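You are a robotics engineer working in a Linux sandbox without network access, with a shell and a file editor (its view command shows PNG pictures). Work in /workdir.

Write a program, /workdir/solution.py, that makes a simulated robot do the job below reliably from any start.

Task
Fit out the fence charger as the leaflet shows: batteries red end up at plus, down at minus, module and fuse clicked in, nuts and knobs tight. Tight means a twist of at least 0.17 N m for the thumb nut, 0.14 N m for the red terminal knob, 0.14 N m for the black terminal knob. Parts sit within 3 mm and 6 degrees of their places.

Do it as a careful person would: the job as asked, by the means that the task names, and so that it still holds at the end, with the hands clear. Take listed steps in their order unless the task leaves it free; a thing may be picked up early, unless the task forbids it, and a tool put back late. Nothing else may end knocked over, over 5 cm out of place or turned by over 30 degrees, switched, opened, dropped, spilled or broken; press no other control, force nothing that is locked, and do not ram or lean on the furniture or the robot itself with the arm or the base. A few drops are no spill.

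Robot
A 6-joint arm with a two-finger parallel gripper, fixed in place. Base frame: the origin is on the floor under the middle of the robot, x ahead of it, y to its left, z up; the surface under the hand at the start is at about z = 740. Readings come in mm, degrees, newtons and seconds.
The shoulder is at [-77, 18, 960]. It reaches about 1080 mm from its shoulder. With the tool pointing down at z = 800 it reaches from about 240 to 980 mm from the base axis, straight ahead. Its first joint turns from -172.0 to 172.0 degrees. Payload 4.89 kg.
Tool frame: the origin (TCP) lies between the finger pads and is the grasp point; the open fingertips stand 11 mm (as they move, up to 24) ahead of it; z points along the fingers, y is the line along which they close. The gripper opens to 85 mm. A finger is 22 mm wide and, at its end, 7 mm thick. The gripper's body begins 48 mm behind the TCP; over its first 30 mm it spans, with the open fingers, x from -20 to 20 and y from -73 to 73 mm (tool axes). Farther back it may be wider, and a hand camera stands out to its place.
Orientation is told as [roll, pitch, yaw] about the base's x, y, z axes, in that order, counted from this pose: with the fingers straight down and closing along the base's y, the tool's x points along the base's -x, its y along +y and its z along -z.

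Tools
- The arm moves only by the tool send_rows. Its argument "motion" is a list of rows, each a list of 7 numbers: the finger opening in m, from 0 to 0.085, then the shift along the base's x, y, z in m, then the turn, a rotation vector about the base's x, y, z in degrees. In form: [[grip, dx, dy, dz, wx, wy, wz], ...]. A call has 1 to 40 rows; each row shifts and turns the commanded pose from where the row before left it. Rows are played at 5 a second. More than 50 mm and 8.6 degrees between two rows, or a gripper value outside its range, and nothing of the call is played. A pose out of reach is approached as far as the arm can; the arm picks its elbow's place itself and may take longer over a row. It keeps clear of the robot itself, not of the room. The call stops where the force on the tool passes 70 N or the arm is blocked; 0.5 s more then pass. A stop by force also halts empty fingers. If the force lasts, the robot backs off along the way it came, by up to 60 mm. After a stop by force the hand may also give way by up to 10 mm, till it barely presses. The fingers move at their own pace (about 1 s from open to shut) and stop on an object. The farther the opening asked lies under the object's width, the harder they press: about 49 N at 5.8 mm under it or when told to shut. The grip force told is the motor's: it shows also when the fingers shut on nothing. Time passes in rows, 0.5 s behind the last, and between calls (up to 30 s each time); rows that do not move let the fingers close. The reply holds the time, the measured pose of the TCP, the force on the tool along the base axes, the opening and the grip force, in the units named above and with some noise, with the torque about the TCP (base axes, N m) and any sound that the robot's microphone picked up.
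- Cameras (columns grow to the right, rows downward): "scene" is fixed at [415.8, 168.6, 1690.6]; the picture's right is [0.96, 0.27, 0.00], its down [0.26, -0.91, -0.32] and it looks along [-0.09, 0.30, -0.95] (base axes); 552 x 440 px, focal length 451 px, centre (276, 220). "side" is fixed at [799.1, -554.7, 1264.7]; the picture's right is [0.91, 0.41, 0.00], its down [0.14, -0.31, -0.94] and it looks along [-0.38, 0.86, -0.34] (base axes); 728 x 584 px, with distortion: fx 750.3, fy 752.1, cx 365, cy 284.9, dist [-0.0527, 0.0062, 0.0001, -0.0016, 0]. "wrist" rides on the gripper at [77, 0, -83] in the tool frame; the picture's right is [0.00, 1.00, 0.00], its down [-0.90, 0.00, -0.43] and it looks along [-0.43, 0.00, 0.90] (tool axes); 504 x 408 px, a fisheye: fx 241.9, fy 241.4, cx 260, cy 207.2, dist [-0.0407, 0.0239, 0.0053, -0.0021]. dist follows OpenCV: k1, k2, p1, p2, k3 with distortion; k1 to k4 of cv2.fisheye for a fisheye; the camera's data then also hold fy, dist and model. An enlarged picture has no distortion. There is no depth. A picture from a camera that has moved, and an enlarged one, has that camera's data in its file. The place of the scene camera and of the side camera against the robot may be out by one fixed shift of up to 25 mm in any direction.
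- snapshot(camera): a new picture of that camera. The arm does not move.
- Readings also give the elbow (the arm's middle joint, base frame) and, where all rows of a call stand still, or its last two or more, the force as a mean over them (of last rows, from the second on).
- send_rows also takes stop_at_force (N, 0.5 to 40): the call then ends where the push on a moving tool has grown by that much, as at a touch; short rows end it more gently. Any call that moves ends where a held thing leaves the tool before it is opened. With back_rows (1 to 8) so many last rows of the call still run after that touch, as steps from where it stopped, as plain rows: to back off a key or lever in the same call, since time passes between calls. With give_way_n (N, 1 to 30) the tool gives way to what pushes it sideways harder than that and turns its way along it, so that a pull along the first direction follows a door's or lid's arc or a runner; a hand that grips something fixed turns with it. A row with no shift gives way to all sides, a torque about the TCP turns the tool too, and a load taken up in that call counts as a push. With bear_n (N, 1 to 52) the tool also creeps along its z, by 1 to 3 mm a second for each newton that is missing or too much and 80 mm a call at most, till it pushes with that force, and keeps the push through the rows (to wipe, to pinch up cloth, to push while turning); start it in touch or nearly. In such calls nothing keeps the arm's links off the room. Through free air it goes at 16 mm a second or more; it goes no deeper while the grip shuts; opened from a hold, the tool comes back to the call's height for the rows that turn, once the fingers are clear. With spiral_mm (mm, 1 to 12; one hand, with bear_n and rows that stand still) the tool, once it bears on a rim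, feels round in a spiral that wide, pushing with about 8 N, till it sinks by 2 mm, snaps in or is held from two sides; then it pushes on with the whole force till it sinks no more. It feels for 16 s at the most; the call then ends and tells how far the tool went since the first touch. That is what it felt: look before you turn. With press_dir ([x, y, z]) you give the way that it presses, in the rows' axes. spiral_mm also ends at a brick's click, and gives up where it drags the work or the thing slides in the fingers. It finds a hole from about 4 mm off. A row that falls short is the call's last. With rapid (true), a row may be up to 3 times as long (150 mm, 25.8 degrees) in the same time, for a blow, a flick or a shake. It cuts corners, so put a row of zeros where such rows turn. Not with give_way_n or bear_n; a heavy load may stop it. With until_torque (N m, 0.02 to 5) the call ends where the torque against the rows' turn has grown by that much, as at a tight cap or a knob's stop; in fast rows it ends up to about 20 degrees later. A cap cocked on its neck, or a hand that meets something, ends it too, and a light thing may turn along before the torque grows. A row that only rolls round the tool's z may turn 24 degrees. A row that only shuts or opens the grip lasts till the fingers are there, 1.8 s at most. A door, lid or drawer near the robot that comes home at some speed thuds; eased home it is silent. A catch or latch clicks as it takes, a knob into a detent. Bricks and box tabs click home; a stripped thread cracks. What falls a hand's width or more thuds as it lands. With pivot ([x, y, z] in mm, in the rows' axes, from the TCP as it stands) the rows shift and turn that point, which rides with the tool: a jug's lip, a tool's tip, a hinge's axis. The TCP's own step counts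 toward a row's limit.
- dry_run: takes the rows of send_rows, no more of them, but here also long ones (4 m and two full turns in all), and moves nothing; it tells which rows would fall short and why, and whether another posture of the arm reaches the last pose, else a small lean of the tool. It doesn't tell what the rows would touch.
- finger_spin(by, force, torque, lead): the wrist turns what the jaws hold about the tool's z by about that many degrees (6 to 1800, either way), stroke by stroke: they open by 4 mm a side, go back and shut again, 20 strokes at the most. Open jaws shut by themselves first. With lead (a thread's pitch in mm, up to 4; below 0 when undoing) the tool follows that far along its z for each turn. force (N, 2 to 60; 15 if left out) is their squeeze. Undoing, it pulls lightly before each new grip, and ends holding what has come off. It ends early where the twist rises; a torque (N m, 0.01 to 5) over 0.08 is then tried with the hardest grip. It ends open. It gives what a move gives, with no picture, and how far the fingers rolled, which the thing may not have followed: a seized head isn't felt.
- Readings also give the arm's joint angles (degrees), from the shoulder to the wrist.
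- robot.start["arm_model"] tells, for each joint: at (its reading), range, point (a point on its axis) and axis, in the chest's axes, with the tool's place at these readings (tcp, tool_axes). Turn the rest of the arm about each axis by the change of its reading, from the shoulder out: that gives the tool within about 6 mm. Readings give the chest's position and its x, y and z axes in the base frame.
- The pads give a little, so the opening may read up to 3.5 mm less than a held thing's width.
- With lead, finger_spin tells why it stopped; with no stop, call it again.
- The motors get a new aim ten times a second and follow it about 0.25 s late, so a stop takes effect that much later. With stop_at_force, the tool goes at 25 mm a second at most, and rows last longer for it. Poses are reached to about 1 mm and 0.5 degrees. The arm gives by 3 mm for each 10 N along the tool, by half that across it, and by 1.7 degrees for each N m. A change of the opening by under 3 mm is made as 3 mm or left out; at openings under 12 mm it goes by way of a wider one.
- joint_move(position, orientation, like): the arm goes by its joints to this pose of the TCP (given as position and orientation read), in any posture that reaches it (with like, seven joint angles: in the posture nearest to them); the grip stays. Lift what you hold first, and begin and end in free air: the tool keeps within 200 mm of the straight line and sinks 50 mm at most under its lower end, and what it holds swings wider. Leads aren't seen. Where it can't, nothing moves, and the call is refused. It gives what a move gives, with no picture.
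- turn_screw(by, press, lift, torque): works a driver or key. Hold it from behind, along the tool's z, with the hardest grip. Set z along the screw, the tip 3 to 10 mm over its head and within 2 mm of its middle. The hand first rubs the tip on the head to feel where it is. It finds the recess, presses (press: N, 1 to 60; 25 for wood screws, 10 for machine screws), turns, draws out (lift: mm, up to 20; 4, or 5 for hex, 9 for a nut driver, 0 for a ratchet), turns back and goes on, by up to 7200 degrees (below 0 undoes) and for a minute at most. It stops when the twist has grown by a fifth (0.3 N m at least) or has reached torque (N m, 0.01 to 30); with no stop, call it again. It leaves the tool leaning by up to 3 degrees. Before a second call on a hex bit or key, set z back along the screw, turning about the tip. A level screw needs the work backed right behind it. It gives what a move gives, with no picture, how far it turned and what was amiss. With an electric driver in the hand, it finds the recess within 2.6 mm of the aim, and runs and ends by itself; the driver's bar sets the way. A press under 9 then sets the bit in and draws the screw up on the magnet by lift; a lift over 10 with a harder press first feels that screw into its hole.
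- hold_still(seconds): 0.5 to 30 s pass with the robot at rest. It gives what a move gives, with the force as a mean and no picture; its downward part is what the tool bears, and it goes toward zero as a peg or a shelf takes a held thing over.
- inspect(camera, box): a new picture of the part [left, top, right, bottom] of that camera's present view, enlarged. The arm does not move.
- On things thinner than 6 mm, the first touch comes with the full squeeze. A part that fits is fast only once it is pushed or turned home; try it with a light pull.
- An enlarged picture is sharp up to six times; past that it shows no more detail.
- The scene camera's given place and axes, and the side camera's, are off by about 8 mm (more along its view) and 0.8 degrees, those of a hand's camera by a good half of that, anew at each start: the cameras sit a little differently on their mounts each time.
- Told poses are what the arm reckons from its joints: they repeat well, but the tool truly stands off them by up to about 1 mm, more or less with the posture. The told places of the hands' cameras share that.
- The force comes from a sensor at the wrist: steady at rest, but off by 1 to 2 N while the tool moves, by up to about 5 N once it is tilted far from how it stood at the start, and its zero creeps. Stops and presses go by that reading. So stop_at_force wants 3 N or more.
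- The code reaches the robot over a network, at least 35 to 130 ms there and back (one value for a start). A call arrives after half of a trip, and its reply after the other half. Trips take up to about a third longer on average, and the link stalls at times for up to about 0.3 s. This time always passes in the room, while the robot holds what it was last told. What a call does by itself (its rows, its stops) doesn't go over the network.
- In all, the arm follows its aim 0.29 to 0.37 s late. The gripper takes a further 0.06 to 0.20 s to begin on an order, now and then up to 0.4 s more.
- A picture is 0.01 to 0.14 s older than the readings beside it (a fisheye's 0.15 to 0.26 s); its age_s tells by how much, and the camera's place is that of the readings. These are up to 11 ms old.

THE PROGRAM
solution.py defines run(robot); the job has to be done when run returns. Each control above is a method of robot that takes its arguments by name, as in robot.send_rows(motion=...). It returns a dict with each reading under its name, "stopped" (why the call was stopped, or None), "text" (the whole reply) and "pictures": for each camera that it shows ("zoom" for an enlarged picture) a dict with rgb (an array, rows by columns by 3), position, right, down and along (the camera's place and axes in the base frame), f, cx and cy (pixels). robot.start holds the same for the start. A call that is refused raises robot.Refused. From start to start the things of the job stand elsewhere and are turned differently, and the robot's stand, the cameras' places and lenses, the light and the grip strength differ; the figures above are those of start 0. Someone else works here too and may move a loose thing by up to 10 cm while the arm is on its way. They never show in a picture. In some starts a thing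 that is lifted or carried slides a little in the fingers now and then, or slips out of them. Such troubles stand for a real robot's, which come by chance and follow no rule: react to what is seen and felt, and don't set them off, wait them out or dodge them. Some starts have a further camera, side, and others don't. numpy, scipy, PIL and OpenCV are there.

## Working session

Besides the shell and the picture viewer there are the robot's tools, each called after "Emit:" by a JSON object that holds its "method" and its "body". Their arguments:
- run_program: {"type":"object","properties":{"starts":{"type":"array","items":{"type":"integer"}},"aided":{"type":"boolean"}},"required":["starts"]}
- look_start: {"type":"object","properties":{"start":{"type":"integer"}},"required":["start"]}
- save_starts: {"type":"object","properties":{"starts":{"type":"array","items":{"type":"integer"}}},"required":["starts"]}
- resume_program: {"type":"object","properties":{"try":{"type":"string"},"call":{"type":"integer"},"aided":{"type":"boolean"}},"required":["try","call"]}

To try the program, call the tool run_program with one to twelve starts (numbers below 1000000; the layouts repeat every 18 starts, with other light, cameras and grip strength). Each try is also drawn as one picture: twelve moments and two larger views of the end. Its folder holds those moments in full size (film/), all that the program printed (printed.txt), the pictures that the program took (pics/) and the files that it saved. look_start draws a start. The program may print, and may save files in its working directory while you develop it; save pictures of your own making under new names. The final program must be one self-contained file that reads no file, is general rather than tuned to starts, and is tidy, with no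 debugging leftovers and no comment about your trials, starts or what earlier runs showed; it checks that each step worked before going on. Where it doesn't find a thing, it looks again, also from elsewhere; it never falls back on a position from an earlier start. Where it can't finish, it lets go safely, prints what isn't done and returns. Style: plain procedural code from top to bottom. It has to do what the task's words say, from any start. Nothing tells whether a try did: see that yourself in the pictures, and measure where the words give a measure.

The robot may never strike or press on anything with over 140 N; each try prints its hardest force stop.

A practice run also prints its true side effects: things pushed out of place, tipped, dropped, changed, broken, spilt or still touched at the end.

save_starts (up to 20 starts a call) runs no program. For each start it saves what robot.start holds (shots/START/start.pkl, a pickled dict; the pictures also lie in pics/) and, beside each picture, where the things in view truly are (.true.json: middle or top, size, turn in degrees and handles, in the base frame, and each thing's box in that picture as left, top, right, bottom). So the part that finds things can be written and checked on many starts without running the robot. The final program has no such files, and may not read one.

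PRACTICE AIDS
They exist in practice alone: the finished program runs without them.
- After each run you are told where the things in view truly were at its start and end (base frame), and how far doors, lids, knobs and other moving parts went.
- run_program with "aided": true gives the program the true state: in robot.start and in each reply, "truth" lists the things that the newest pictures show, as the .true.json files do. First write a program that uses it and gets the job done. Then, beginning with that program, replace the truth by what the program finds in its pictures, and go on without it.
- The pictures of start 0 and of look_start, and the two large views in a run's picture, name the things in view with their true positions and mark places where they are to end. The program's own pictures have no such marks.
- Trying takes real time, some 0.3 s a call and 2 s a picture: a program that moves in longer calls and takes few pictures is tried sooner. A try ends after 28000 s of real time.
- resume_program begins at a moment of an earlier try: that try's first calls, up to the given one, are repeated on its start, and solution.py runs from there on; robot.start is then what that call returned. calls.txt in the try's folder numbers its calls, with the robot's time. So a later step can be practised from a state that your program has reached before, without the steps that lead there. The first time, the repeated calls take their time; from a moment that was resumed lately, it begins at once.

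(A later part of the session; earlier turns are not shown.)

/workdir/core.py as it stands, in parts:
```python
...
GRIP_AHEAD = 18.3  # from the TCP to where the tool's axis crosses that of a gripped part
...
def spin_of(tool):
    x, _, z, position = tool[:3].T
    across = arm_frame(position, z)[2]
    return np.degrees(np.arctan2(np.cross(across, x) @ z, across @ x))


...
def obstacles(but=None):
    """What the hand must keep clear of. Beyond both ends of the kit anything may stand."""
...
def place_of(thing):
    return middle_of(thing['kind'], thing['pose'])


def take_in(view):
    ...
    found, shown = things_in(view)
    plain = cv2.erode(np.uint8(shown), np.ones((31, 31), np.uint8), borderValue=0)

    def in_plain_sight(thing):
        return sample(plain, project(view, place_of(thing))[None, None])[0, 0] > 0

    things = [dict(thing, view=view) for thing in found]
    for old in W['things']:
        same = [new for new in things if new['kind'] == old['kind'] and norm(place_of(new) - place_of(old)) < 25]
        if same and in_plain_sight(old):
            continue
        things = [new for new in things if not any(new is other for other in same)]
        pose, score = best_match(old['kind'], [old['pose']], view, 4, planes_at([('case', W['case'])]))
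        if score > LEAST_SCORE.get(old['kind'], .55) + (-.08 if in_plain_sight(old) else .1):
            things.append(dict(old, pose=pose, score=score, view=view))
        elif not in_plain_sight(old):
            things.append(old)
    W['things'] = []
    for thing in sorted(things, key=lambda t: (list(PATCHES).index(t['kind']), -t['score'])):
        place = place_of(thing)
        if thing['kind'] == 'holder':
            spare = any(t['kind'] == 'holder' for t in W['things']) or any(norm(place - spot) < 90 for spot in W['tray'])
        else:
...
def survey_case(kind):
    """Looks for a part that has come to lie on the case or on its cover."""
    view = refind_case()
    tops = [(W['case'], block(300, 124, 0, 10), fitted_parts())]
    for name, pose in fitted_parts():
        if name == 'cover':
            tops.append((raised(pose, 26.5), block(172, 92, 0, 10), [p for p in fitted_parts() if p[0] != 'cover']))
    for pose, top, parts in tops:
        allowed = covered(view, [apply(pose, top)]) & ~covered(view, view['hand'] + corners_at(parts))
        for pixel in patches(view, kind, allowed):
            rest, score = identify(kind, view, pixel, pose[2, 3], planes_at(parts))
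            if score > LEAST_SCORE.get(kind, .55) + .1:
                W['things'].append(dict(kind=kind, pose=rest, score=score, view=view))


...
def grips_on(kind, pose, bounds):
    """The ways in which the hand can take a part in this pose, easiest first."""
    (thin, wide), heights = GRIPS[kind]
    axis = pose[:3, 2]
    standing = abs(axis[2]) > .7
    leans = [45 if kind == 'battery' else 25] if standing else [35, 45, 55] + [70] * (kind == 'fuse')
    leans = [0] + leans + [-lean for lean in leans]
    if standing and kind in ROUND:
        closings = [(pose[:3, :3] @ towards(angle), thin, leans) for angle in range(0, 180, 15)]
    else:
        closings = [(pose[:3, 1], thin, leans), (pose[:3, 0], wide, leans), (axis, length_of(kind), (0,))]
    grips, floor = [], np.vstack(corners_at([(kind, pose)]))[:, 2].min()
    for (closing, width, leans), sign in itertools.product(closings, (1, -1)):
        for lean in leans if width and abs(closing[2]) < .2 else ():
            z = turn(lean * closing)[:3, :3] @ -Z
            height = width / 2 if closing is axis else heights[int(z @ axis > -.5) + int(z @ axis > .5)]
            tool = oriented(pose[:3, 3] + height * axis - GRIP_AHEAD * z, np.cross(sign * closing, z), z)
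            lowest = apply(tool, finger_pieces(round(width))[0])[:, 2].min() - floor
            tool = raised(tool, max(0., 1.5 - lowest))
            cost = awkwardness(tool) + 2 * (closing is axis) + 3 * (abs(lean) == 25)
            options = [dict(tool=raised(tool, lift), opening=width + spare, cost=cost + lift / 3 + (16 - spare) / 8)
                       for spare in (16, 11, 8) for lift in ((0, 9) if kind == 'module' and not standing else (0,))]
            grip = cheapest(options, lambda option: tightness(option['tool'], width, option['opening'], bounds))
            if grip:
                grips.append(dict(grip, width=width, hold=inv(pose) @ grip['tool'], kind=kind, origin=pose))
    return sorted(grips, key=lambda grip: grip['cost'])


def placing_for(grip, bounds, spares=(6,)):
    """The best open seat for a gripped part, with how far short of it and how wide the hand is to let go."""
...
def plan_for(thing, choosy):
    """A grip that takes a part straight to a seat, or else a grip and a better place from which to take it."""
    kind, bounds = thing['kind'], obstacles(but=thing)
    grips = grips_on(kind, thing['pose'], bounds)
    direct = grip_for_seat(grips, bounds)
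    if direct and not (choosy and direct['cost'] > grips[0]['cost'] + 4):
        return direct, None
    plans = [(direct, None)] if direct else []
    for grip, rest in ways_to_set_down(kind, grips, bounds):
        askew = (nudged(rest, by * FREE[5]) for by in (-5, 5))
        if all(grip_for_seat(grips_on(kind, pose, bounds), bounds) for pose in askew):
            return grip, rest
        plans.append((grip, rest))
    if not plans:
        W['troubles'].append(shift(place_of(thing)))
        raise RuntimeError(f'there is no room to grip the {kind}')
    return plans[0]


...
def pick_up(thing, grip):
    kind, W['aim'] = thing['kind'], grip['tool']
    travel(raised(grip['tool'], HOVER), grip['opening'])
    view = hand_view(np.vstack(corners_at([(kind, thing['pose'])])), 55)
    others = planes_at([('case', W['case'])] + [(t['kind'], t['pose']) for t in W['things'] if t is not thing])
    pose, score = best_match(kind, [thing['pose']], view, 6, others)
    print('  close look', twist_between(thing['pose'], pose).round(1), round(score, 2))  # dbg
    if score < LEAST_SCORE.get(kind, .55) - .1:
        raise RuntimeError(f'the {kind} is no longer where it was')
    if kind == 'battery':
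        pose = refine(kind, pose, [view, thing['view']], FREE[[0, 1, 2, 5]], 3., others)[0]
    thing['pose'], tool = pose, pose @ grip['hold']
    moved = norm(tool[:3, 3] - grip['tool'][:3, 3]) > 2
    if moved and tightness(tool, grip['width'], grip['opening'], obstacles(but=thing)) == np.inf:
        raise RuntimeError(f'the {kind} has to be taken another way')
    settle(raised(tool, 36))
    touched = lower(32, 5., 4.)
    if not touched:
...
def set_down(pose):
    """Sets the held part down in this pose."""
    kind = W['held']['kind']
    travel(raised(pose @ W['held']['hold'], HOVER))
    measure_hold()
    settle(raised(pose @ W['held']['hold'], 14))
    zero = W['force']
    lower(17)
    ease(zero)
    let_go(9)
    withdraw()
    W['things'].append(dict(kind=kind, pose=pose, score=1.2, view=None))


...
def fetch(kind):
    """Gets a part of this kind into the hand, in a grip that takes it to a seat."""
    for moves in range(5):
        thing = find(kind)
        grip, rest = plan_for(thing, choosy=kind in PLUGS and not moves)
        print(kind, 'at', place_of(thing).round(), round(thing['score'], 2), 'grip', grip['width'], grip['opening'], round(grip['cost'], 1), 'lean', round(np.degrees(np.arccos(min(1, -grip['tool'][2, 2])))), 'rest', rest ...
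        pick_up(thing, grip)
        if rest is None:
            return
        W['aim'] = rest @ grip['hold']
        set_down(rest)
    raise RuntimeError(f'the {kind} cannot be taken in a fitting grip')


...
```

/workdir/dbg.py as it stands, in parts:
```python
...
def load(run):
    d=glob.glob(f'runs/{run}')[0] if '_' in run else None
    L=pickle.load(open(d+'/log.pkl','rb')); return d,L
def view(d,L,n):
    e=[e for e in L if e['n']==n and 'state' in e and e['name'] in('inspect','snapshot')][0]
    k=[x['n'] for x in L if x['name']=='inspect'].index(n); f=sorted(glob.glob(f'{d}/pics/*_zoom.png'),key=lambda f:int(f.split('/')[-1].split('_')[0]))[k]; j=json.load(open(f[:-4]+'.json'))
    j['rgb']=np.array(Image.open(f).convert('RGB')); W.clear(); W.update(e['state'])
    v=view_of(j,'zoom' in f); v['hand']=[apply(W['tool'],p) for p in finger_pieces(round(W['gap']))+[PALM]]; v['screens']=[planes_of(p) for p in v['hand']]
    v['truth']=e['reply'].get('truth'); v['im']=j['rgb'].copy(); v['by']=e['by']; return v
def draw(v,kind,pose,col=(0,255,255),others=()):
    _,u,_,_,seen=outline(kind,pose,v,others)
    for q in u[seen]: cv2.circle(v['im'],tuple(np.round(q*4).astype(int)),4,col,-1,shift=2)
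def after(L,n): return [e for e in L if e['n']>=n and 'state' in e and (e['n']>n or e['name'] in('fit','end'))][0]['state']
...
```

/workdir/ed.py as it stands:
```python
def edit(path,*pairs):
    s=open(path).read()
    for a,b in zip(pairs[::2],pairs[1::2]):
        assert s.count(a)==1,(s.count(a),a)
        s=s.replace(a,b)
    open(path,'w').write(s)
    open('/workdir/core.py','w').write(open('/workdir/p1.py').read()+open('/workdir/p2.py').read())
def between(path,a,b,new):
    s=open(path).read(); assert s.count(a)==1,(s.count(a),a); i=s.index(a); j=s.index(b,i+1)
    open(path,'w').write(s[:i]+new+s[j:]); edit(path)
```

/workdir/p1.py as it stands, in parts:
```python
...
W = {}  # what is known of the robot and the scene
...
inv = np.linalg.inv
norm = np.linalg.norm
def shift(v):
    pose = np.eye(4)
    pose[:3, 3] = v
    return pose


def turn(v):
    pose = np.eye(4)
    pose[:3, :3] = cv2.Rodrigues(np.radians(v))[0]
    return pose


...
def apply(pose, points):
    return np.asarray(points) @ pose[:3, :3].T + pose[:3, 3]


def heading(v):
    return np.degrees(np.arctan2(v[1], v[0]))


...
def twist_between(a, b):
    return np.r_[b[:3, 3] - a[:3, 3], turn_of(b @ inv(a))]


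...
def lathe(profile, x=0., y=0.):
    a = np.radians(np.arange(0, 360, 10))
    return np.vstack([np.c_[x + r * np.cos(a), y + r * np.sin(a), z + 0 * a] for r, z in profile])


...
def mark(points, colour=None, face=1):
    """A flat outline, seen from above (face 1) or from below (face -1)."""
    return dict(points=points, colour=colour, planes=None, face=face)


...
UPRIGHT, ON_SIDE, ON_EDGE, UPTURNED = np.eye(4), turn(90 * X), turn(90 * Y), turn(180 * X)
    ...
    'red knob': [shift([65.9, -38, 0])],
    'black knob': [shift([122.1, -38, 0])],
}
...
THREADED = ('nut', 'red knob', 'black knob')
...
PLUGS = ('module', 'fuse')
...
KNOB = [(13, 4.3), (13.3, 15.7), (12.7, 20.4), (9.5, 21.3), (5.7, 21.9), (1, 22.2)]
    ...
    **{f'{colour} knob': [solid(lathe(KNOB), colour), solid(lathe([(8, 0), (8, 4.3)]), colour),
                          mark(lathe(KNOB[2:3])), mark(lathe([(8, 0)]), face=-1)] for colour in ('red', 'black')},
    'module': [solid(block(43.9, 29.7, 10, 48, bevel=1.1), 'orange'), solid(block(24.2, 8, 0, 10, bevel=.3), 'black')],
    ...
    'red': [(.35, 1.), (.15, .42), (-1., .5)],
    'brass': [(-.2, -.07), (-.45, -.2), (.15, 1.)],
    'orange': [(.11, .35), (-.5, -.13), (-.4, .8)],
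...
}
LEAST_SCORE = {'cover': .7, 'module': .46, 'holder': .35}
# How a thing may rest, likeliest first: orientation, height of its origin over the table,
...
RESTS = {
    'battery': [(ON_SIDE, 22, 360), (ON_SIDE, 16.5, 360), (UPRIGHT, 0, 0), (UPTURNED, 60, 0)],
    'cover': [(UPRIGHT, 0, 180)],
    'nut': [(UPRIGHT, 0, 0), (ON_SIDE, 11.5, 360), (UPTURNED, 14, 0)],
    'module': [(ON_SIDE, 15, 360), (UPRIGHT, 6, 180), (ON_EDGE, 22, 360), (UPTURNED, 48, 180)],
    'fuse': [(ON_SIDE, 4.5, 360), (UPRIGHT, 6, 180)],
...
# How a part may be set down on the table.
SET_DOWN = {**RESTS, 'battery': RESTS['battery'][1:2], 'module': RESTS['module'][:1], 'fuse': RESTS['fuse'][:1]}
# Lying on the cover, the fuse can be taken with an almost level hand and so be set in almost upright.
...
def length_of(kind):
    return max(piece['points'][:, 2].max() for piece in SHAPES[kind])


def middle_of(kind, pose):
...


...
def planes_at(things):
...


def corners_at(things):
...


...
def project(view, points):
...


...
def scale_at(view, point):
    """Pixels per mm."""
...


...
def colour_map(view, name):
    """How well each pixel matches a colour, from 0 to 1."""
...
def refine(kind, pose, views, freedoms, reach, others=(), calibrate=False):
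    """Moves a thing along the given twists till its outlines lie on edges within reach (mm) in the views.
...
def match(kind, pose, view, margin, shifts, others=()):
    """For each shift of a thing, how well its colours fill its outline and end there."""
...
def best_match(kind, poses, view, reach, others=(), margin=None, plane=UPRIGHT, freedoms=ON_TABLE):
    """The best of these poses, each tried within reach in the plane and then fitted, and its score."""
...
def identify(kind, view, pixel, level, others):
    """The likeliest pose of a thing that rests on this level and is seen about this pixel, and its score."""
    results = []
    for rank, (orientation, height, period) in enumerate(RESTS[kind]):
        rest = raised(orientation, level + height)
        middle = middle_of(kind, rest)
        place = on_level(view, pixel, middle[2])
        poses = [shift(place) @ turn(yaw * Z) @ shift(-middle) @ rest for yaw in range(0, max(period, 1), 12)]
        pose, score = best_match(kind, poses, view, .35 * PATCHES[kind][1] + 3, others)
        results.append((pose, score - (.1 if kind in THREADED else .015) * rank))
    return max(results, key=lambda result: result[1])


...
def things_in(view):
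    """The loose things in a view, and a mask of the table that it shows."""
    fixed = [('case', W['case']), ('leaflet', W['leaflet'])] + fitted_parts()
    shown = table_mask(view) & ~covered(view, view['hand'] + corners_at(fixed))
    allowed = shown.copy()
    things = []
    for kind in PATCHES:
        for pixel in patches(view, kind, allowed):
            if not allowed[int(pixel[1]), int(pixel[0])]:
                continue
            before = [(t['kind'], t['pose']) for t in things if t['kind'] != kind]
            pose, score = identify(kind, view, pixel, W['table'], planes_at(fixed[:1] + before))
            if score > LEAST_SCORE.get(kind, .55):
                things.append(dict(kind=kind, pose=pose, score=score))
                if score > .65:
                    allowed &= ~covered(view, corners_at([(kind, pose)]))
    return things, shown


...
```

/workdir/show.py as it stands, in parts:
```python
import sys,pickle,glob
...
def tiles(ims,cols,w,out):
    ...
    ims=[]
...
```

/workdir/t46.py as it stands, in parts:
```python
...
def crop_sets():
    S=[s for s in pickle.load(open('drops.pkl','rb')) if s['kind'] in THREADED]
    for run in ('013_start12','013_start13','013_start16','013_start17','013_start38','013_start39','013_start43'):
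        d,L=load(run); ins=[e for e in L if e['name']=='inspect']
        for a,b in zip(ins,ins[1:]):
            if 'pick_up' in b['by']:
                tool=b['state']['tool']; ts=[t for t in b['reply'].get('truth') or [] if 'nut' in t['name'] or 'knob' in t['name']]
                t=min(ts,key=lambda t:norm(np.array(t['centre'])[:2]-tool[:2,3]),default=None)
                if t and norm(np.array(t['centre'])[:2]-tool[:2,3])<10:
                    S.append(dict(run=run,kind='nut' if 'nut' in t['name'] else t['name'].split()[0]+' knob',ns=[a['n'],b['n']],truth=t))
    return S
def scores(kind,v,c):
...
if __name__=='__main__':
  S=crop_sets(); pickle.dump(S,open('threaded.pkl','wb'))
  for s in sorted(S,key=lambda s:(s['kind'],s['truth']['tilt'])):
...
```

```bash
cd /workdir; cat > t47.py <<'EOF'
from t46 import *
S=pickle.load(open('threaded.pkl','rb')); ims=[]
def add(s,n):
    d,L=load(s['run']); v=view(d,L,n); c=np.array(s['truth']['centre']); r=scores(s['kind'],v,c); pose,sc=max(r,key=lambda x:x[1])
    sup=refine(s['kind'],pose,[v],ON_TABLE,1.)[1]; m=match(s['kind'],pose,v,1.8,np.zeros((1,3)))[0]
    u=project(v,c).astype(int); h=int(30*scale_at(v,c)); cm=colour_map(v,PATCHES[s['kind']][0])
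    cut=lambda im:np.pad(im,((h,h),(h,h),(0,0)))[u[1]:u[1]+2*h,u[0]:u[0]+2*h]
    draw(v,s['kind'],pose); ims.append((cut(v['im']),f"{s['run'][2:]} {n} s{sup:.2f} m{m:.2f}")); ims.append((cut(np.uint8(np.dstack([cm]*3)*255)),''))
b=[s for s in S if s['kind']=='black knob']
for s in b:
    if s['run']=='013_start13': add(s,s['ns'][0]); add(s,s['ns'][1])
    if s['run']=='013_start12': add(s,s['ns'][0])
    if s['run']=='014_start13': add(s,s['ns'][1])
for s in S:
    if s['kind']=='nut' and s['truth']['tilt']==90: add(s,s['ns'][1]); add(s,s['ns'][-1])
    if s['kind']=='nut' and s['truth']['centre'][0]==-28: add(s,s['ns'][1])
tiles(ims,6,260,'v/a.png')
EOF
python t47.py; grep -B6 -A3 "did not get" runs/013_start13/log.txt | cut -c1-150
```

```text
472 873s   screwed red knob 2168
473 875s fitted red knob
473 875s == fit ('black knob',)
475 878s black knob at [463. 416. 756.] 0.66 grip 25 41 0.0 lean 0 rest False
477 880s   close look [0.9 0.2 0.  0.  0.  1.3] 0.67
486 894s   gripped black knob gap 16.0 force [-0.5 -0.4  0.8] touched False
487 896s Trying again: the fingers did not get hold of the black knob.
490 900s   case [-0.66 -0.52 -0.64  0.    0.   -0.06] 0.71
492 903s black knob at [436. 462. 756.] 0.62 grip 25 41 0.0 lean 0 rest False
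494 906s   close look [ 0.5  0.2  0.   0.   0.  -2. ] 0.67
```

View /workdir/v/a.png

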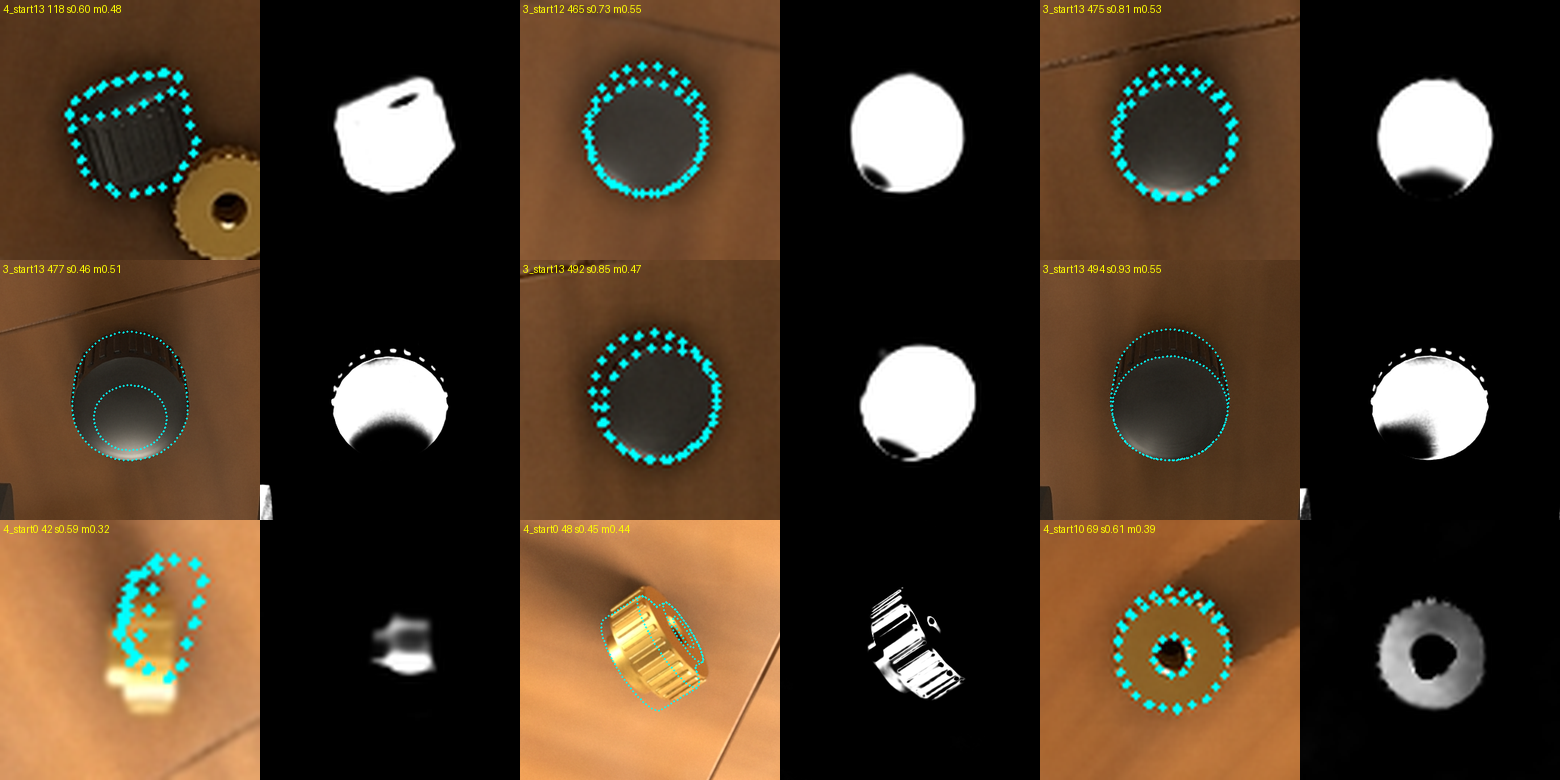

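```bash
cd /workdir; python - <<'EOF'
from ed import *
edit('p1.py',"mark(lathe(KNOB[2:3])), mark(lathe([(8, 0)]), face=-1)] for colour in ('red', 'black')},","mark(lathe(KNOB[2:3]), colour), mark(lathe([(8, 0)]), face=-1)] for colour in ('red', 'black')},",
"'brass': [(-.2, -.07), (-.45, -.2), (.15, 1.)],","'brass': [(-.26, -.07), (-.45, -.18), (-.3, 1.2)],")
EOF
python t46.py | grep -v "3_start.* nut\|3_start.* red   0"; cat > t48.py <<'EOF'
from t46 import *
from t25 import why
d,L=load('013_start43'); v=view(d,L,504); W.update(after(L,504)); th=[t for t in W['things'] if t['kind']=='red knob'][0]
th['pose']=scores('red knob',v,place_of(th))[1][0]; b=obstacles(but=th); print(th['pose'][:3,2],heading(W['shoulder']-place_of(th)),heading(th['pose'][:3,2]))
for g in grips_on('red knob',th['pose'],b): print(g['width'],round(g['cost'],1),g['tool'][:3,2],round(spin_of(g['tool'])),placing_for(g,b) is not None)
EOF
python t48.py
```

```text
3_start12 bla   0 | 67 51 46 | 76 42 51
3_start13 bla   0 | 68 54 55 | 73 35 48
3_start13 bla   0 | 67 46 51 | 75 38 50
3_start16 bla   0 | 69 54 44 | 73 40 48
3_start17 bla   0 | 70 53 45 | 82 43 55
3_start38 bla   0 | 72 51 48 | 86 47 58
3_start39 bla   0 | 70 46 51 | 76 37 50
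4_start0  bla  86 | 69 78 70 | 48 74 50 | 62 66 60 | 50 67 48
4_start10 bla  86 | 55 86 50 | 57 81 49 | 38 66 42 | 54 43 54
4_start13 bla  86 | 29 56 46 | 48 51 50 | 40 41 38 | 44 53 44
4_start0  nut   0 | 83 43 65 | 79 57 69 | 68 53 43 | 86 57 53
4_start3  nut   0 | 88 50 76 | 83 58 70 | 87 61 62 | 87 54 55
4_start5  nut   0 | 83 52 69 | 88 53 70 | 85 55 60 | 85 57 53
4_start5  nut   0 | 90 47 70 | 89 50 75 | 87 53 63 | 87 58 55
4_start7  nut   0 | 91 50 75 | 89 52 74 | 86 65 59 | 86 55 55
4_start7  nut   0 | 89 57 77 | 86 45 75 | 86 64 62 | 86 61 58
4_start10 nut   0 | 89 47 75 | 83 51 71 | 82 51 58 | 83 60 52
4_start10 nut   0 | 64 47 61 | 72 45 61 | 61 39 35 | 81 58 52
4_start13 nut   0 | 90 51 79 | 89 57 73 | 84 63 63 | 87 57 57
4_start0  nut  90 | 41 53 32 | 33 33 29 | 34 31 34 | 39 46 43
4_start13 nut 180 | 90 54 91 | 87 50 89 | 69 62 75 | 73 60 81
4_start10 red   0 | 88 75 76 | 91 81 78 | 87 87 83 | 89 67 64
4_start0  red  86 | 65 80 73 | 64 73 61 | 50 55 52 | 44 51 49
4_start13 red  86 | 66 93 64 | 66 72 71 | 43 77 57 | 59 79 63
3_start43 red  86 | 67 83 65 | 46 83 50
3_start43 red  86 | 66 91 69 | 46 75 50
3_start43 red  86 | 66 80 61 | 36 79 55
3_start43 red  86 | 65 78 71 | 62 78 66
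[-0.37 -0.92  0.09] -112.14770580286108 -111.94137437069283
25 0.1 [ 0.  0. -1.] -13 False
25 0.1 [ 0.26  0.66 -0.71] -14 True
25 0.1 [ 0.21  0.53 -0.82] -15 True
22.2 2.4 [ 0.  0. -1.] 77 False
22.2 2.5 [ 0.  0. -1.] -103 False
```

```bash
cd /workdir; python - <<'EOF'
from ed import *
edit('p1.py',"mark(lathe(KNOB[2:3]), colour),","mark(lathe(KNOB[2:3])),",
"results.append((pose, score - (.1 if kind in THREADED else .015) * rank))","results.append((pose, score - .012 * rank))",
"LEAST_SCORE = {'cover': .7, 'module': .46, 'holder': .35}","LEAST_SCORE = {'battery': .55, 'cover': .7, 'module': .46, 'fuse': .55, 'nut': .45, 'red knob': .55, 'black knob': .48,\n               'holder': .35}",
"if score > LEAST_SCORE.get(kind, .55):\n                things.append(dict(kind=kind, pose=pose, score=score))","if score > LEAST_SCORE[kind]:\n                things.append(dict(kind=kind, pose=pose, score=score, level=W['table']))",
"SET_DOWN = {**RESTS, 'battery': RESTS['battery'][1:2], 'module': RESTS['module'][:1], 'fuse': RESTS['fuse'][:1]}",
"SET_DOWN = {kind: rests[:2 if kind in THREADED else 1] for kind, rests in RESTS.items()}\nSET_DOWN['battery'] = RESTS['battery'][1:2]")
edit('p2.py',
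'''        same = [new for new in things if new['kind'] == old['kind'] and norm(place_of(new) - place_of(old)) < 25]
        if same and in_plain_sight(old):
            continue
        things = [new for new in things if not any(new is other for other in same)]
        pose, score = best_match(old['kind'], [old['pose']], view, 4, planes_at([('case', W['case'])]))
        if score > LEAST_SCORE.get(old['kind'], .55) + (-.08 if in_plain_sight(old) else .1):
''','''        same = [new for new in things if new['kind'] == old['kind'] and norm(place_of(new) - place_of(old)) < 25]
        pose, score = best_match(old['kind'], [old['pose']], view, 4, planes_at([('case', W['case'])]))
        if in_plain_sight(old) and any(new['score'] > score - .01 for new in same):
            continue
        things = [new for new in things if not any(new is other for other in same)]
        if score > LEAST_SCORE[old['kind']] + (-.08 if in_plain_sight(old) else .1):
''',
'''            if score > LEAST_SCORE.get(kind, .55) + .1:
                W['things'].append(dict(kind=kind, pose=rest, score=score, view=view))''',
'''            if score > LEAST_SCORE[kind] + .05:
                W['things'].append(dict(kind=kind, pose=rest, score=score, level=pose[2, 3], view=view))''',
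"    if score < LEAST_SCORE.get(kind, .55) - .1:\n        raise RuntimeError(f'the {kind} is no longer where it was')\n",
"""    if score < LEAST_SCORE[kind] - .1:
        raise RuntimeError(f'the {kind} is no longer where it was')
    if kind in THREADED:
        other, other_score = identify(kind, view, project(view, place_of(thing)), thing['level'], others)
        if other_score > score + .04 and other[:3, 2] @ pose[:3, 2] < .7:
            thing['pose'] = other
            raise RuntimeError(f'the {kind} lies another way than it seemed')
""",
"    W['things'].append(dict(kind=kind, pose=pose, score=1.2, view=None))",
"    level = np.vstack(corners_at([(kind, pose)]))[:, 2].min()\n    W['things'].append(dict(kind=kind, pose=pose, score=1.2, level=level, view=None))",
"    leans = [45 if kind == 'battery' else 25] if standing else","    leans = [45 if kind == 'battery' or axis[2] < 0 else 25] if standing else",
"""            height = width / 2 if closing is axis else heights[int(z @ axis > -.5) + int(z @ axis > .5)]
""","""            height = width / 2 if closing is axis else heights[int(z @ axis > -.5) + int(z @ axis > .5)]
            if kind in THREADED and abs(lean) > 30:  # a leaning finger must not reach past the far end
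                height = 13.5 if z @ axis < 0 else length_of(kind) - 13.5
""",
"""    if direct and not (choosy and direct['cost'] > grips[0]['cost'] + 4):
        return direct, None
""","""    if direct and not (choosy and (direct['cost'] > grips[0]['cost'] + 4 if kind in PLUGS else direct['hold'][2, 2] > -.8)):
        return direct, None
""",
"plan_for(thing, choosy=kind in PLUGS and not moves)","plan_for(thing, choosy=moves < (1 if kind in PLUGS else 3 if kind in THREADED else 0))")
EOF
cat > t49.py <<'EOF'
from dbg import *
import core
NAME={'nut':'nut','red knob':'red term','black knob':'black term','battery':'battery','cover':'cover','module':'module','fuse':'fuse'}
rows=[]
for f in sorted(glob.glob('runs/01[03]_start*/log.pkl')):
    d,L=load(f.split('/')[1])
    for e in L:
        if e['name']=='inspect' and e['by'][-2]=='measure_hold':
            v=view(d,L,e['n']); held=W['held']; kind=held['kind']; expected=W['tool']@inv(held['hold'])
            ts=[t for t in v['truth'] or [] if NAME[kind] in t['name'] and (kind!='battery' or t['name']=='battery')]
            t=min(ts,key=lambda t:norm(np.array(t['centre'])-middle_of(kind,expected)),default=None)
            x,y,z=W['tool'][:3,:3].T; pinch,none=apply(W['tool'],GRIP_AHEAD*Z),np.zeros(3)
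            fr=np.array([np.r_[.15*x,none],np.r_[.15*z,none],np.r_[.05*y,none],np.r_[.2*np.radians(np.cross(y,expected[:3,3]-pinch)),.2*y],np.r_[none,.05*z]])
            pose,sup=refine(kind,expected,[v],fr,2.5)
            poses=[shift(pinch)@turn(a*y)@shift(-pinch)@expected for a in range(-40,41,5)]
            o=best_match(kind,poses,v,10,plane=W['tool']@ON_SIDE,freedoms=fr)[0]; o,os_=refine(kind,o,[v],fr,1.5)
            def info(p):
                c=apply(p,(length_of(kind)/2+(.9 if kind=='battery' else 0))*Z)
                return (norm(c-t['centre']) if t else -1, np.degrees(np.arccos(np.clip(p[2,2],-1,1)))-t['tilt'] if t else 0, match(kind,p,v,1.8,np.zeros((1,3)))[0])
            rows.append((d[5:],e['n'],kind,sup,*info(pose),os_,*info(o),norm(twist_between(pose,o)[:3]),norm(twist_between(pose,o)[3:])))
pickle.dump(rows,open('holds.pkl','wb')); print(len(rows))
for k in NAME:
    r=np.array([x[3:] for x in rows if x[2]==k]); print(k,len(r),'sup',np.percentile(r[:,0],[5,50]),'err',np.percentile(r[:,1],[50,95]),'tilt',np.percentile(abs(r[:,2]),[50,95]),'m',np.percentile(r[:,3],[5,50]))
for r in rows:
    if (r[7]>r[3]+.03 and (r[11]>2 or r[12]>3)) or r[4]>3.5 or abs(r[5])>5: print(r[:3],np.array(r[3:7]),np.array(r[7:11]),np.array(r[11:]))
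EOF
python t49.py
```

```text
388
nut 36 sup [0.77 0.89] err [1.27 2.34] tilt [0.29 0.79] m [0.77 0.84]
red knob 13 sup [0.57 0.71] err [1.68 3.2 ] tilt [ 5.5  85.48] m [0.54 0.67]
black knob 7 sup [0.77 0.81] err [1.1  2.09] tilt [0.7  4.06] m [0.31 0.42]
battery 175 sup [0.7  0.92] err [2.09 3.73] tilt [0.48 1.91] m [0.4  0.63]
cover 16 sup [0.96 0.98] err [1.24 1.88] tilt [0.2 0.7] m [0.99 1.  ]
module 82 sup [0.67 0.94] err [1.99 2.72] tilt [0.73 3.93] m [0.34 0.5 ]
fuse 59 sup [0.7  0.89] err [2.64 4.77] tilt [0.96 9.2 ] m [0.47 0.71]
('010_start10', 109, 'battery') [0.96 3.84 0.42 0.74] [0.83 3.7  4.44 0.75] [0.88 4.03]
('010_start10', 246, 'battery') [ 0.97  3.79 -0.69  0.75] [0.8  4.28 4.47 0.73] [1.22 5.18]
('010_start10', 272, 'battery') [0.97 3.72 0.11 0.73] [0.98 3.7  1.23 0.73] [0.35 1.13]
('010_start15', 89, 'battery') [0.75 4.85 1.45 0.74] [ 0.92  2.53 -0.71  0.74] [1.47 2.17]
('010_start15', 182, 'battery') [0.92 3.74 2.17 0.52] [  0.53   8.92 -21.01   0.33] [ 1.85 23.18]
('010_start15', 370, 'module') [0.5  9.44 0.21 0.49] [ 0.81  3.23 29.43  0.35] [22.31 29.34]
('010_start15', 373, 'module') [  0.67   2.57 -30.9    0.29] [  0.63   1.84 -14.69   0.55] [ 9.48 16.4 ]
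('010_start15', 382, 'module') [  0.62   2.19 -30.76   0.23] [ 0.95  1.43 -3.41  0.59] [13.94 27.84]
('010_start2', 68, 'battery') [0.7  1.37 0.63 0.89] [0.78 1.69 3.61 0.88] [1.33 3.02]
('010_start5', 35, 'battery') [0.67 4.77 4.53 0.98] [0.82 5.11 5.53 0.98] [1.03 1.  ]
('010_start8', 480, 'fuse') [ 0.85  4.87 -1.27  0.96] [ 0.97  2.14 -0.03  0.98] [3.85 1.26]
('010_start8', 513, 'red knob') [0.8  0.6  5.82 0.7 ] [0.85 0.61 6.54 0.68] [0.17 0.72]
('010_start8', 576, 'black knob') [0.77 1.63 5.36 0.49] [ 0.7  12.15 35.95  0.55] [11.93 30.6 ]
('010_start9', 40, 'battery') [ 0.68  2.43 -1.18  0.82] [0.8  2.51 4.17 0.81] [2.17 5.41]
('010_start9', 163, 'battery') [0.68 2.71 1.23 0.8 ] [0.78 2.53 5.97 0.81] [2.02 4.8 ]
('010_start9', 311, 'battery') [0.67 4.63 5.22 1.  ] [ 0.81  6.02 11.51  1.  ] [6.2  6.29]
('010_start9', 314, 'battery') [ 0.68  5.18 -1.53  0.96] [0.77 5.43 1.44 0.96] [2.98 2.98]
('010_start9', 317, 'battery') [0.7  4.92 4.06 1.  ] [0.86 5.33 5.97 1.  ] [1.94 1.91]
('010_start9', 650, 'module') [ 0.57  2.69 -0.02  0.49] [  0.61  10.02 -40.26   0.53] [15.78 40.24]
('010_start9', 722, 'module') [ 0.62  2.19 -0.43  0.41] [  0.71   8.78 -41.21   0.46] [14.96 40.78]
('013_start13', 372, 'fuse') [0.73 3.04 7.37 0.53] [ 0.7   6.66 -6.96  0.54] [ 5.9  14.33]
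('013_start13', 430, 'red knob') [0.75 1.77 5.51 0.57] [ 0.27 10.16 38.35  0.72] [ 7.5  43.85]
('013_start14', 37, 'battery') [0.96 3.85 0.84 0.65] [0.89 3.93 1.07 0.65] [0.39 0.36]
('013_start14', 365, 'fuse') [0.71 2.64 8.99 0.7 ] [ 0.91  4.35 14.01  0.68] [1.81 5.05]
('013_start14', 408, 'fuse') [0.91 3.43 7.9  0.73] [ 0.93  4.98 10.98  0.7 ] [1.6  3.11]
('013_start14', 427, 'fuse') [0.97 4.06 7.32 0.77] [0.97 5.09 9.1  0.76] [1.08 1.79]
('013_start14', 447, 'fuse') [0.89 3.11 8.67 0.75] [0.95 3.36 9.26 0.75] [0.24 0.61]
('013_start14', 471, 'fuse') [0.72 3.73 9.4  0.71] [ 0.54  8.41 -0.47  0.71] [7.52 9.88]
('013_start14', 557, 'fuse') [ 0.77  3.71 -0.37  0.58] [  0.53  11.68 -25.39   0.98] [20.07 25.02]
('013_start14', 685, 'fuse') [0.7  2.96 9.18 0.74] [ 0.91  5.67 15.6   0.72] [2.51 6.43]
('013_start14', 727, 'fuse') [ 0.7   2.92 10.01  0.75] [ 0.94  5.03 15.15  0.74] [1.91 5.15]
('013_start14', 748, 'fuse') [0.68 3.34 9.61 0.76] [ 0.96  5.65 16.9   0.74] [2.56 7.31]
('013_start14', 789, 'fuse') [ 0.77  3.67 -0.13  0.6 ] [  0.76  10.79 -24.89   0.91] [19.   24.77]
('013_start16', 390, 'red knob') [0.75 1.51 5.5  0.67] [ 0.29  5.86 35.87  0.75] [ 6.58 41.37]
('013_start17', 377, 'module') [0.76 3.03 3.16 0.47] [0.82 1.5  0.09 0.53] [3.43 3.24]
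('013_start38', 364, 'fuse') [0.83 5.82 6.78 0.52] [ 0.93  2.62 -0.14  0.92] [8.94 6.95]
('013_start38', 367, 'fuse') [ 0.64  5.82 -7.67  0.49] [ 0.99  0.66 -0.36  0.96] [6.87 7.47]
('013_start39', 393, 'fuse') [0.89 4.76 0.22 0.72] [0.91 4.64 0.21 0.73] [0.14 0.17]
('013_start39', 431, 'red knob') [0.78 1.64 5.75 0.59] [ 0.39  6.39 15.11  0.58] [ 8.28 20.85]
('013_start43', 393, 'fuse') [0.87 1.59 5.42 0.5 ] [  0.43  14.01 -30.94   0.76] [24.02 36.36]
('013_start43', 495, 'red knob') [0.58 2.05 4.1  0.65] [ 0.7  15.58  4.09  0.54] [17.17 34.74]
('013_start43', 515, 'red knob') [0.71 3.57 1.09 0.81] [0.77 3.18 0.87 0.83] [ 1.29 34.96]
('013_start43', 534, 'red knob') [0.56 1.68 3.16 0.71] [0.6  1.85 3.24 0.63] [ 1.78 14.76]
('013_start43', 556, 'red knob') [  0.61   2.77 -83.84   0.72] [  0.58   6.87 -69.37   0.75] [12.16 18.79]
('013_start43', 562, 'red knob') [  0.64   2.36 -85.2    0.54] [  0.62   1.34 -81.12   0.53] [1.94 5.68]
('013_start43', 574, 'red knob') [  0.62   2.96 -85.91   0.52] [  0.58  15.33 -80.48   0.66] [18.31  5.61]
```

```bash
cd /workdir; cat > t50.py <<'EOF'
from dbg import *
def both(run,n):
    d,L=load(run); v=view(d,L,n); held=W['held']; kind=held['kind']; expected=W['tool']@inv(held['hold'])
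    x,y,z=W['tool'][:3,:3].T; pinch,none=apply(W['tool'],GRIP_AHEAD*Z),np.zeros(3)
    fr=np.array([np.r_[.15*x,none],np.r_[.15*z,none],np.r_[.05*y,none],np.r_[.2*np.radians(np.cross(y,expected[:3,3]-pinch)),.2*y],np.r_[none,.05*z]])
    pose,sup=refine(kind,expected,[v],fr,2.5)
    poses=[shift(pinch)@turn(a*y)@shift(-pinch)@expected for a in range(-40,41,5)]
    o=best_match(kind,poses,v,10,plane=W['tool']@ON_SIDE,freedoms=fr)[0]; o,os_=refine(kind,o,[v],fr,1.5)
    draw(v,kind,pose,(0,255,255)); draw(v,kind,o,(255,0,255))
    print(run,n,twist_between(expected,pose))
    return v['im'],f'{run} {n}'
if __name__=='__main__':
    tiles([both(*a) for a in (('010_start9',311),('010_start5',35),('013_start14',685),('013_start14',789),('010_start15',370),('013_start13',430),('013_start16',390),('010_start8',576))],4,450,'v/a.png')
EOF
python t50.py
```

```text
010_start9 311 [ 1.21  5.93 -5.26  5.13 -0.97  0.02]
010_start5 35 [ 2.68  4.73 -5.61  4.3  -1.98 -0.13]
013_start14 685 [-0.59  1.87  2.05  7.13 -5.78 -0.55]
013_start14 789 [-1.66 -1.65  1.15  0.12  0.36 -0.5 ]
010_start15 370 [-3.49 -7.09 -1.24  1.27 -0.41 -0.32]
013_start13 430 [ 1.02 -0.2   0.17  3.21 -4.22  0.04]
013_start16 390 [ 1.4  -0.24 -0.48  3.51 -4.49  0.08]
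010_start8 576 [ 0.48  0.21  0.34  4.7  -2.56 -0.01]
```

View /workdir/v/a.png

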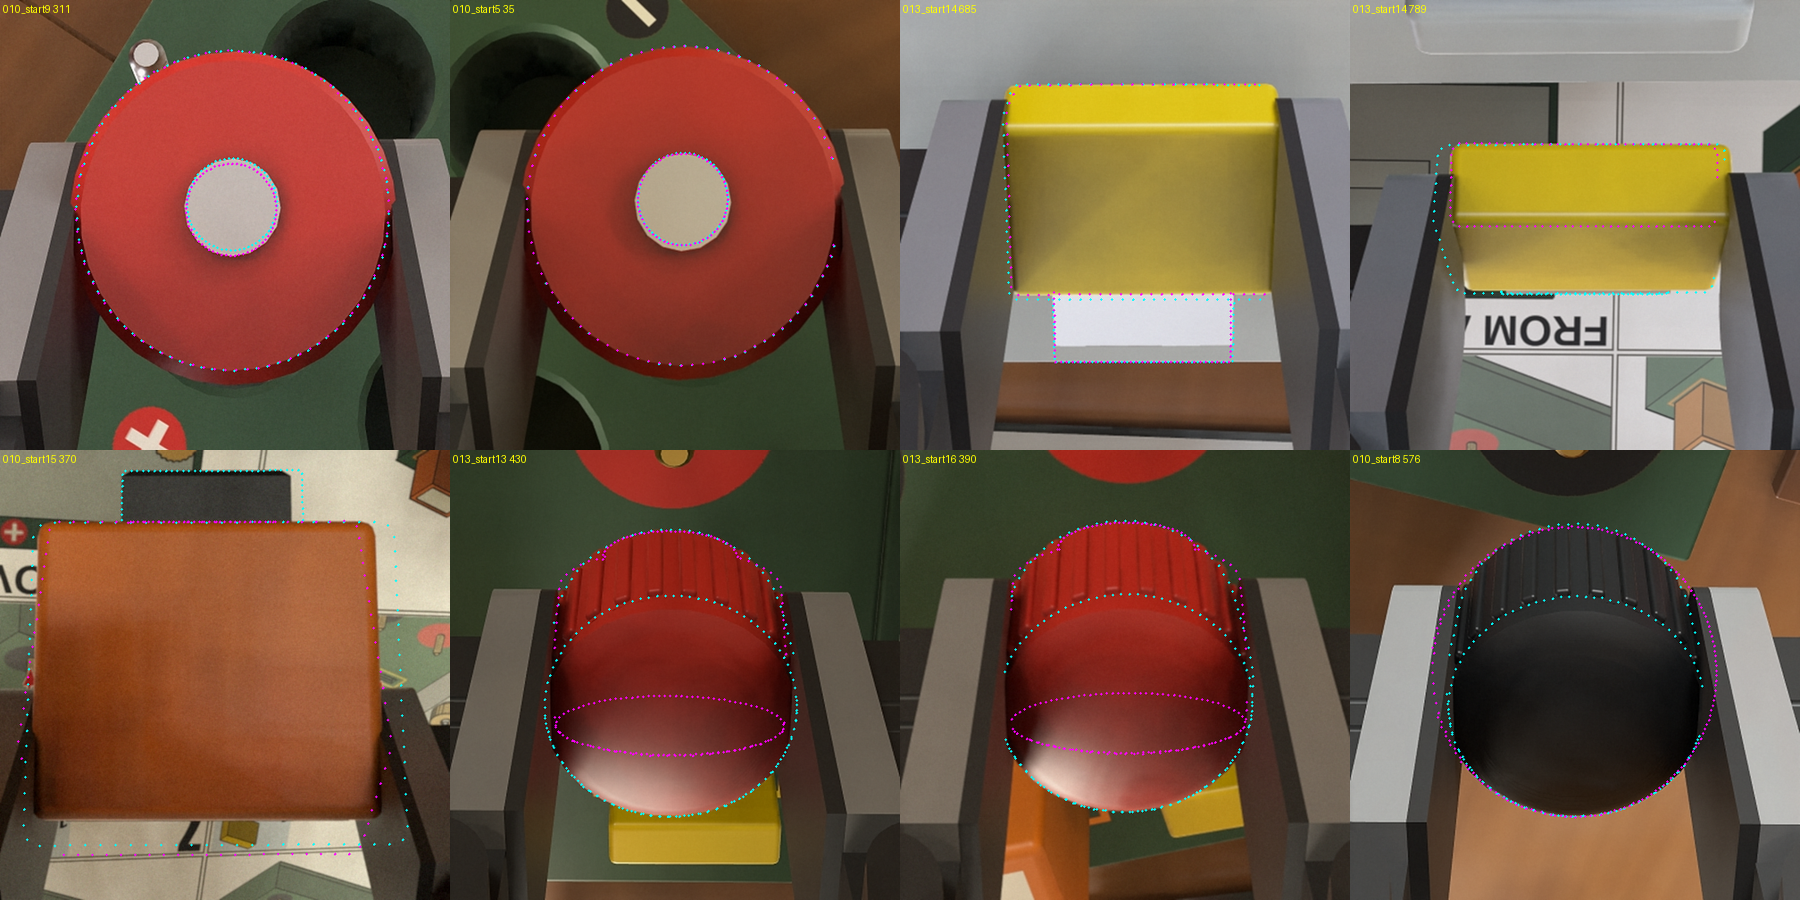

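```bash
cd /workdir; cat > t51.py <<'EOF'
from dbg import *
NAME={'nut':'nut','red knob':'red term','black knob':'black term','battery':'battery','cover':'cover','module':'module','fuse':'fuse'}
rows=[]
for f in sorted(glob.glob('runs/01[03]_start*/log.pkl')):
    d,L=load(f.split('/')[1])
    for e in L:
        if e['name']=='inspect' and e['by'][-2]=='measure_hold' and not (d.endswith('43') and e['n']>480):
            v=view(d,L,e['n']); held=W['held']; kind=held['kind']; expected=W['tool']@inv(held['hold'])
            ts=[t for t in v['truth'] or [] if NAME[kind] in t['name'] and (kind!='battery' or t['name']=='battery')]
            t=min(ts,key=lambda t:norm(np.array(t['centre'])-middle_of(kind,expected)),default=None)
            if not t: continue
            x,y,z=W['tool'][:3,:3].T; pinch,none=apply(W['tool'],GRIP_AHEAD*Z),np.zeros(3)
            fr=np.array([np.r_[.15*x,none],np.r_[.15*z,none],np.r_[.05*y,none],np.r_[.2*np.radians(np.cross(y,expected[:3,3]-pinch)),.2*y],np.r_[none,.05*z]])
            c=[refine(kind,expected,[v],fr*1e-3,.5)]
            c+=[refine(kind,expected,[v],fr*[[.3],[.15],[1],[.05],[.3]],1.5),refine(kind,expected,[v],fr*[[1],[1],[1],[.05],[.3]],2.5),refine(kind,expected,[v],fr,2.5),refine(kind,expected,[v],fr,6)]
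            poses=[shift(pinch)@turn(a*y)@shift(-pinch)@expected for a in range(-40,41,5)]
            o=best_match(kind,poses,v,10,plane=W['tool']@ON_SIDE,freedoms=fr)[0]; c.append(refine(kind,o,[v],fr,1.5))
            o=best_match(kind,[expected],v,12,margin=1.8,plane=W['tool']@ON_SIDE,freedoms=fr)[0]; c.append(refine(kind,o,[v],fr,1.5))
            def info(p,sup):
                m=(length_of(kind)/2)*Z; cc=apply(p,m)
                return (sup,match(kind,p,v,1.8,np.zeros((1,3)))[0],norm(cc-apply(expected,m)),norm(twist_between(expected,p)[3:]),norm(cc-t['centre']), np.degrees(np.arccos(np.clip(p[2,2],-1,1)))-t['tilt'])
            rows.append((d[5:],e['n'],kind,np.array([info(*a) for a in c])))
pickle.dump(rows,open('holds.pkl','wb')); print(len(rows))
EOF
python t51.py; cat > t52.py <<'EOF'
import pickle,numpy as np,itertools
np.set_printoptions(suppress=True,precision=2,linewidth=200)
R=pickle.load(open('holds.pkl','rb')); A=np.array([r[3] for r in R]); K=np.array([r[2] for r in R])
err=np.hypot(A[...,4],.35*A[...,5])
def rep(name,k):
    e=err[np.arange(len(A)),k]; print(name,'mean %.2f'%e.mean(),'>4:',(e>4).sum(),'>6:',(e>6).sum(),{x[:5]:round(float(e[K==x].mean()),2) for x in sorted(set(K))})
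for k in range(7): rep(f'only{k}',np.full(len(A),k))
rep('oracle',err.argmin(1)); rep('old',np.where((A[:,3,0]<.8)&(A[:,5,0]>A[:,3,0]+.1),5,3))
res=[]
for use in ([1,3,5],[1,3,5,6],[1,3,6],[1,2,3,5],[1,2,3,4,5,6],[1,3,4,5],[2,3,5],[1,3]):
  for wm,wp,wa in itertools.product((0,.3,.6,1),(0,.005,.01,.02,.04),(0,.003,.006,.01,.02)):
    m=A[:,use,0]+wm*A[:,use,1]-wp*A[:,use,2]-wa*A[:,use,3]; k=np.array(use)[m.argmax(1)]; e=err[np.arange(len(A)),k]; res.append(((e**2).mean(),use,wm,wp,wa,k))
res.sort(key=lambda r:r[0]); seen=set()
for r in res:
    if tuple(r[1]) not in seen: seen.add(tuple(r[1])); rep(str(r[1:5]),r[5])
EOF
python t52.py
```

```text
381
only0 mean 1.76 >4: 11 >6: 3 {'batte': 1.8, 'black': 1.35, 'cover': 1.16, 'fuse': 1.7, 'modul': 2.16, 'nut': 1.21, 'red k': 1.41}
only1 mean 1.91 >4: 12 >6: 3 {'batte': 1.92, 'black': 1.24, 'cover': 1.22, 'fuse': 2.26, 'modul': 2.13, 'nut': 1.38, 'red k': 1.14}
only2 mean 1.99 >4: 22 >6: 12 {'batte': 1.79, 'black': 1.27, 'cover': 1.3, 'fuse': 3.01, 'modul': 2.2, 'nut': 1.37, 'red k': 1.25}
only3 mean 1.98 >4: 20 >6: 6 {'batte': 1.79, 'black': 1.52, 'cover': 1.29, 'fuse': 2.83, 'modul': 2.26, 'nut': 1.34, 'red k': 1.93}
only4 mean 4.39 >4: 95 >6: 82 {'batte': 3.91, 'black': 13.07, 'cover': 1.29, 'fuse': 6.81, 'modul': 2.86, 'nut': 3.67, 'red k': 15.78}
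only5 mean 6.71 >4: 168 >6: 141 {'batte': 3.9, 'black': 15.83, 'cover': 1.32, 'fuse': 8.24, 'modul': 7.65, 'nut': 16.1, 'red k': 8.38}
only6 mean 2.76 >4: 46 >6: 31 {'batte': 1.9, 'black': 5.39, 'cover': 1.32, 'fuse': 6.9, 'modul': 2.14, 'nut': 1.82, 'red k': 1.87}
oracle mean 1.36 >4: 2 >6: 0 {'batte': 1.35, 'black': 1.1, 'cover': 0.97, 'fuse': 1.33, 'modul': 1.65, 'nut': 1.06, 'red k': 1.05}
old mean 1.99 >4: 17 >6: 11 {'batte': 1.8, 'black': 1.52, 'cover': 1.29, 'fuse': 2.94, 'modul': 2.17, 'nut': 1.34, 'red k': 1.93}
([1, 3, 5, 6], 1, 0.04, 0.02) mean 1.76 >4: 4 >6: 1 {'batte': 1.75, 'black': 1.24, 'cover': 1.32, 'fuse': 2.05, 'modul': 1.94, 'nut': 1.38, 'red k': 1.14}
([1, 2, 3, 4, 5, 6], 1, 0.04, 0.02) mean 1.77 >4: 4 >6: 1 {'batte': 1.73, 'black': 1.24, 'cover': 1.31, 'fuse': 2.1, 'modul': 1.95, 'nut': 1.38, 'red k': 1.14}
([1, 3, 4, 5], 1, 0.04, 0.02) mean 1.77 >4: 4 >6: 1 {'batte': 1.75, 'black': 1.26, 'cover': 1.31, 'fuse': 2.11, 'modul': 1.94, 'nut': 1.38, 'red k': 1.14}
([1, 2, 3, 5], 1, 0.04, 0.02) mean 1.78 >4: 5 >6: 2 {'batte': 1.74, 'black': 1.26, 'cover': 1.31, 'fuse': 2.05, 'modul': 2.05, 'nut': 1.38, 'red k': 1.14}
([1, 3, 5], 1, 0.04, 0.02) mean 1.79 >4: 5 >6: 2 {'batte': 1.76, 'black': 1.26, 'cover': 1.32, 'fuse': 2.06, 'modul': 2.04, 'nut': 1.38, 'red k': 1.14}
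([1, 3, 6], 0.6, 0.04, 0.01) mean 1.79 >4: 4 >6: 2 {'batte': 1.75, 'black': 1.25, 'cover': 1.32, 'fuse': 2.05, 'modul': 2.05, 'nut': 1.38, 'red k': 1.14}
([1, 3], 0, 0.02, 0.006) mean 1.82 >4: 9 >6: 2 {'batte': 1.75, 'black': 1.26, 'cover': 1.3, 'fuse': 2.23, 'modul': 2.09, 'nut': 1.38, 'red k': 1.14}
([2, 3, 5], 1, 0.04, 0.02) mean 1.84 >4: 12 >6: 5 {'batte': 1.75, 'black': 1.32, 'cover': 1.3, 'fuse': 2.37, 'modul': 2.05, 'nut': 1.36, 'red k': 1.28}
```

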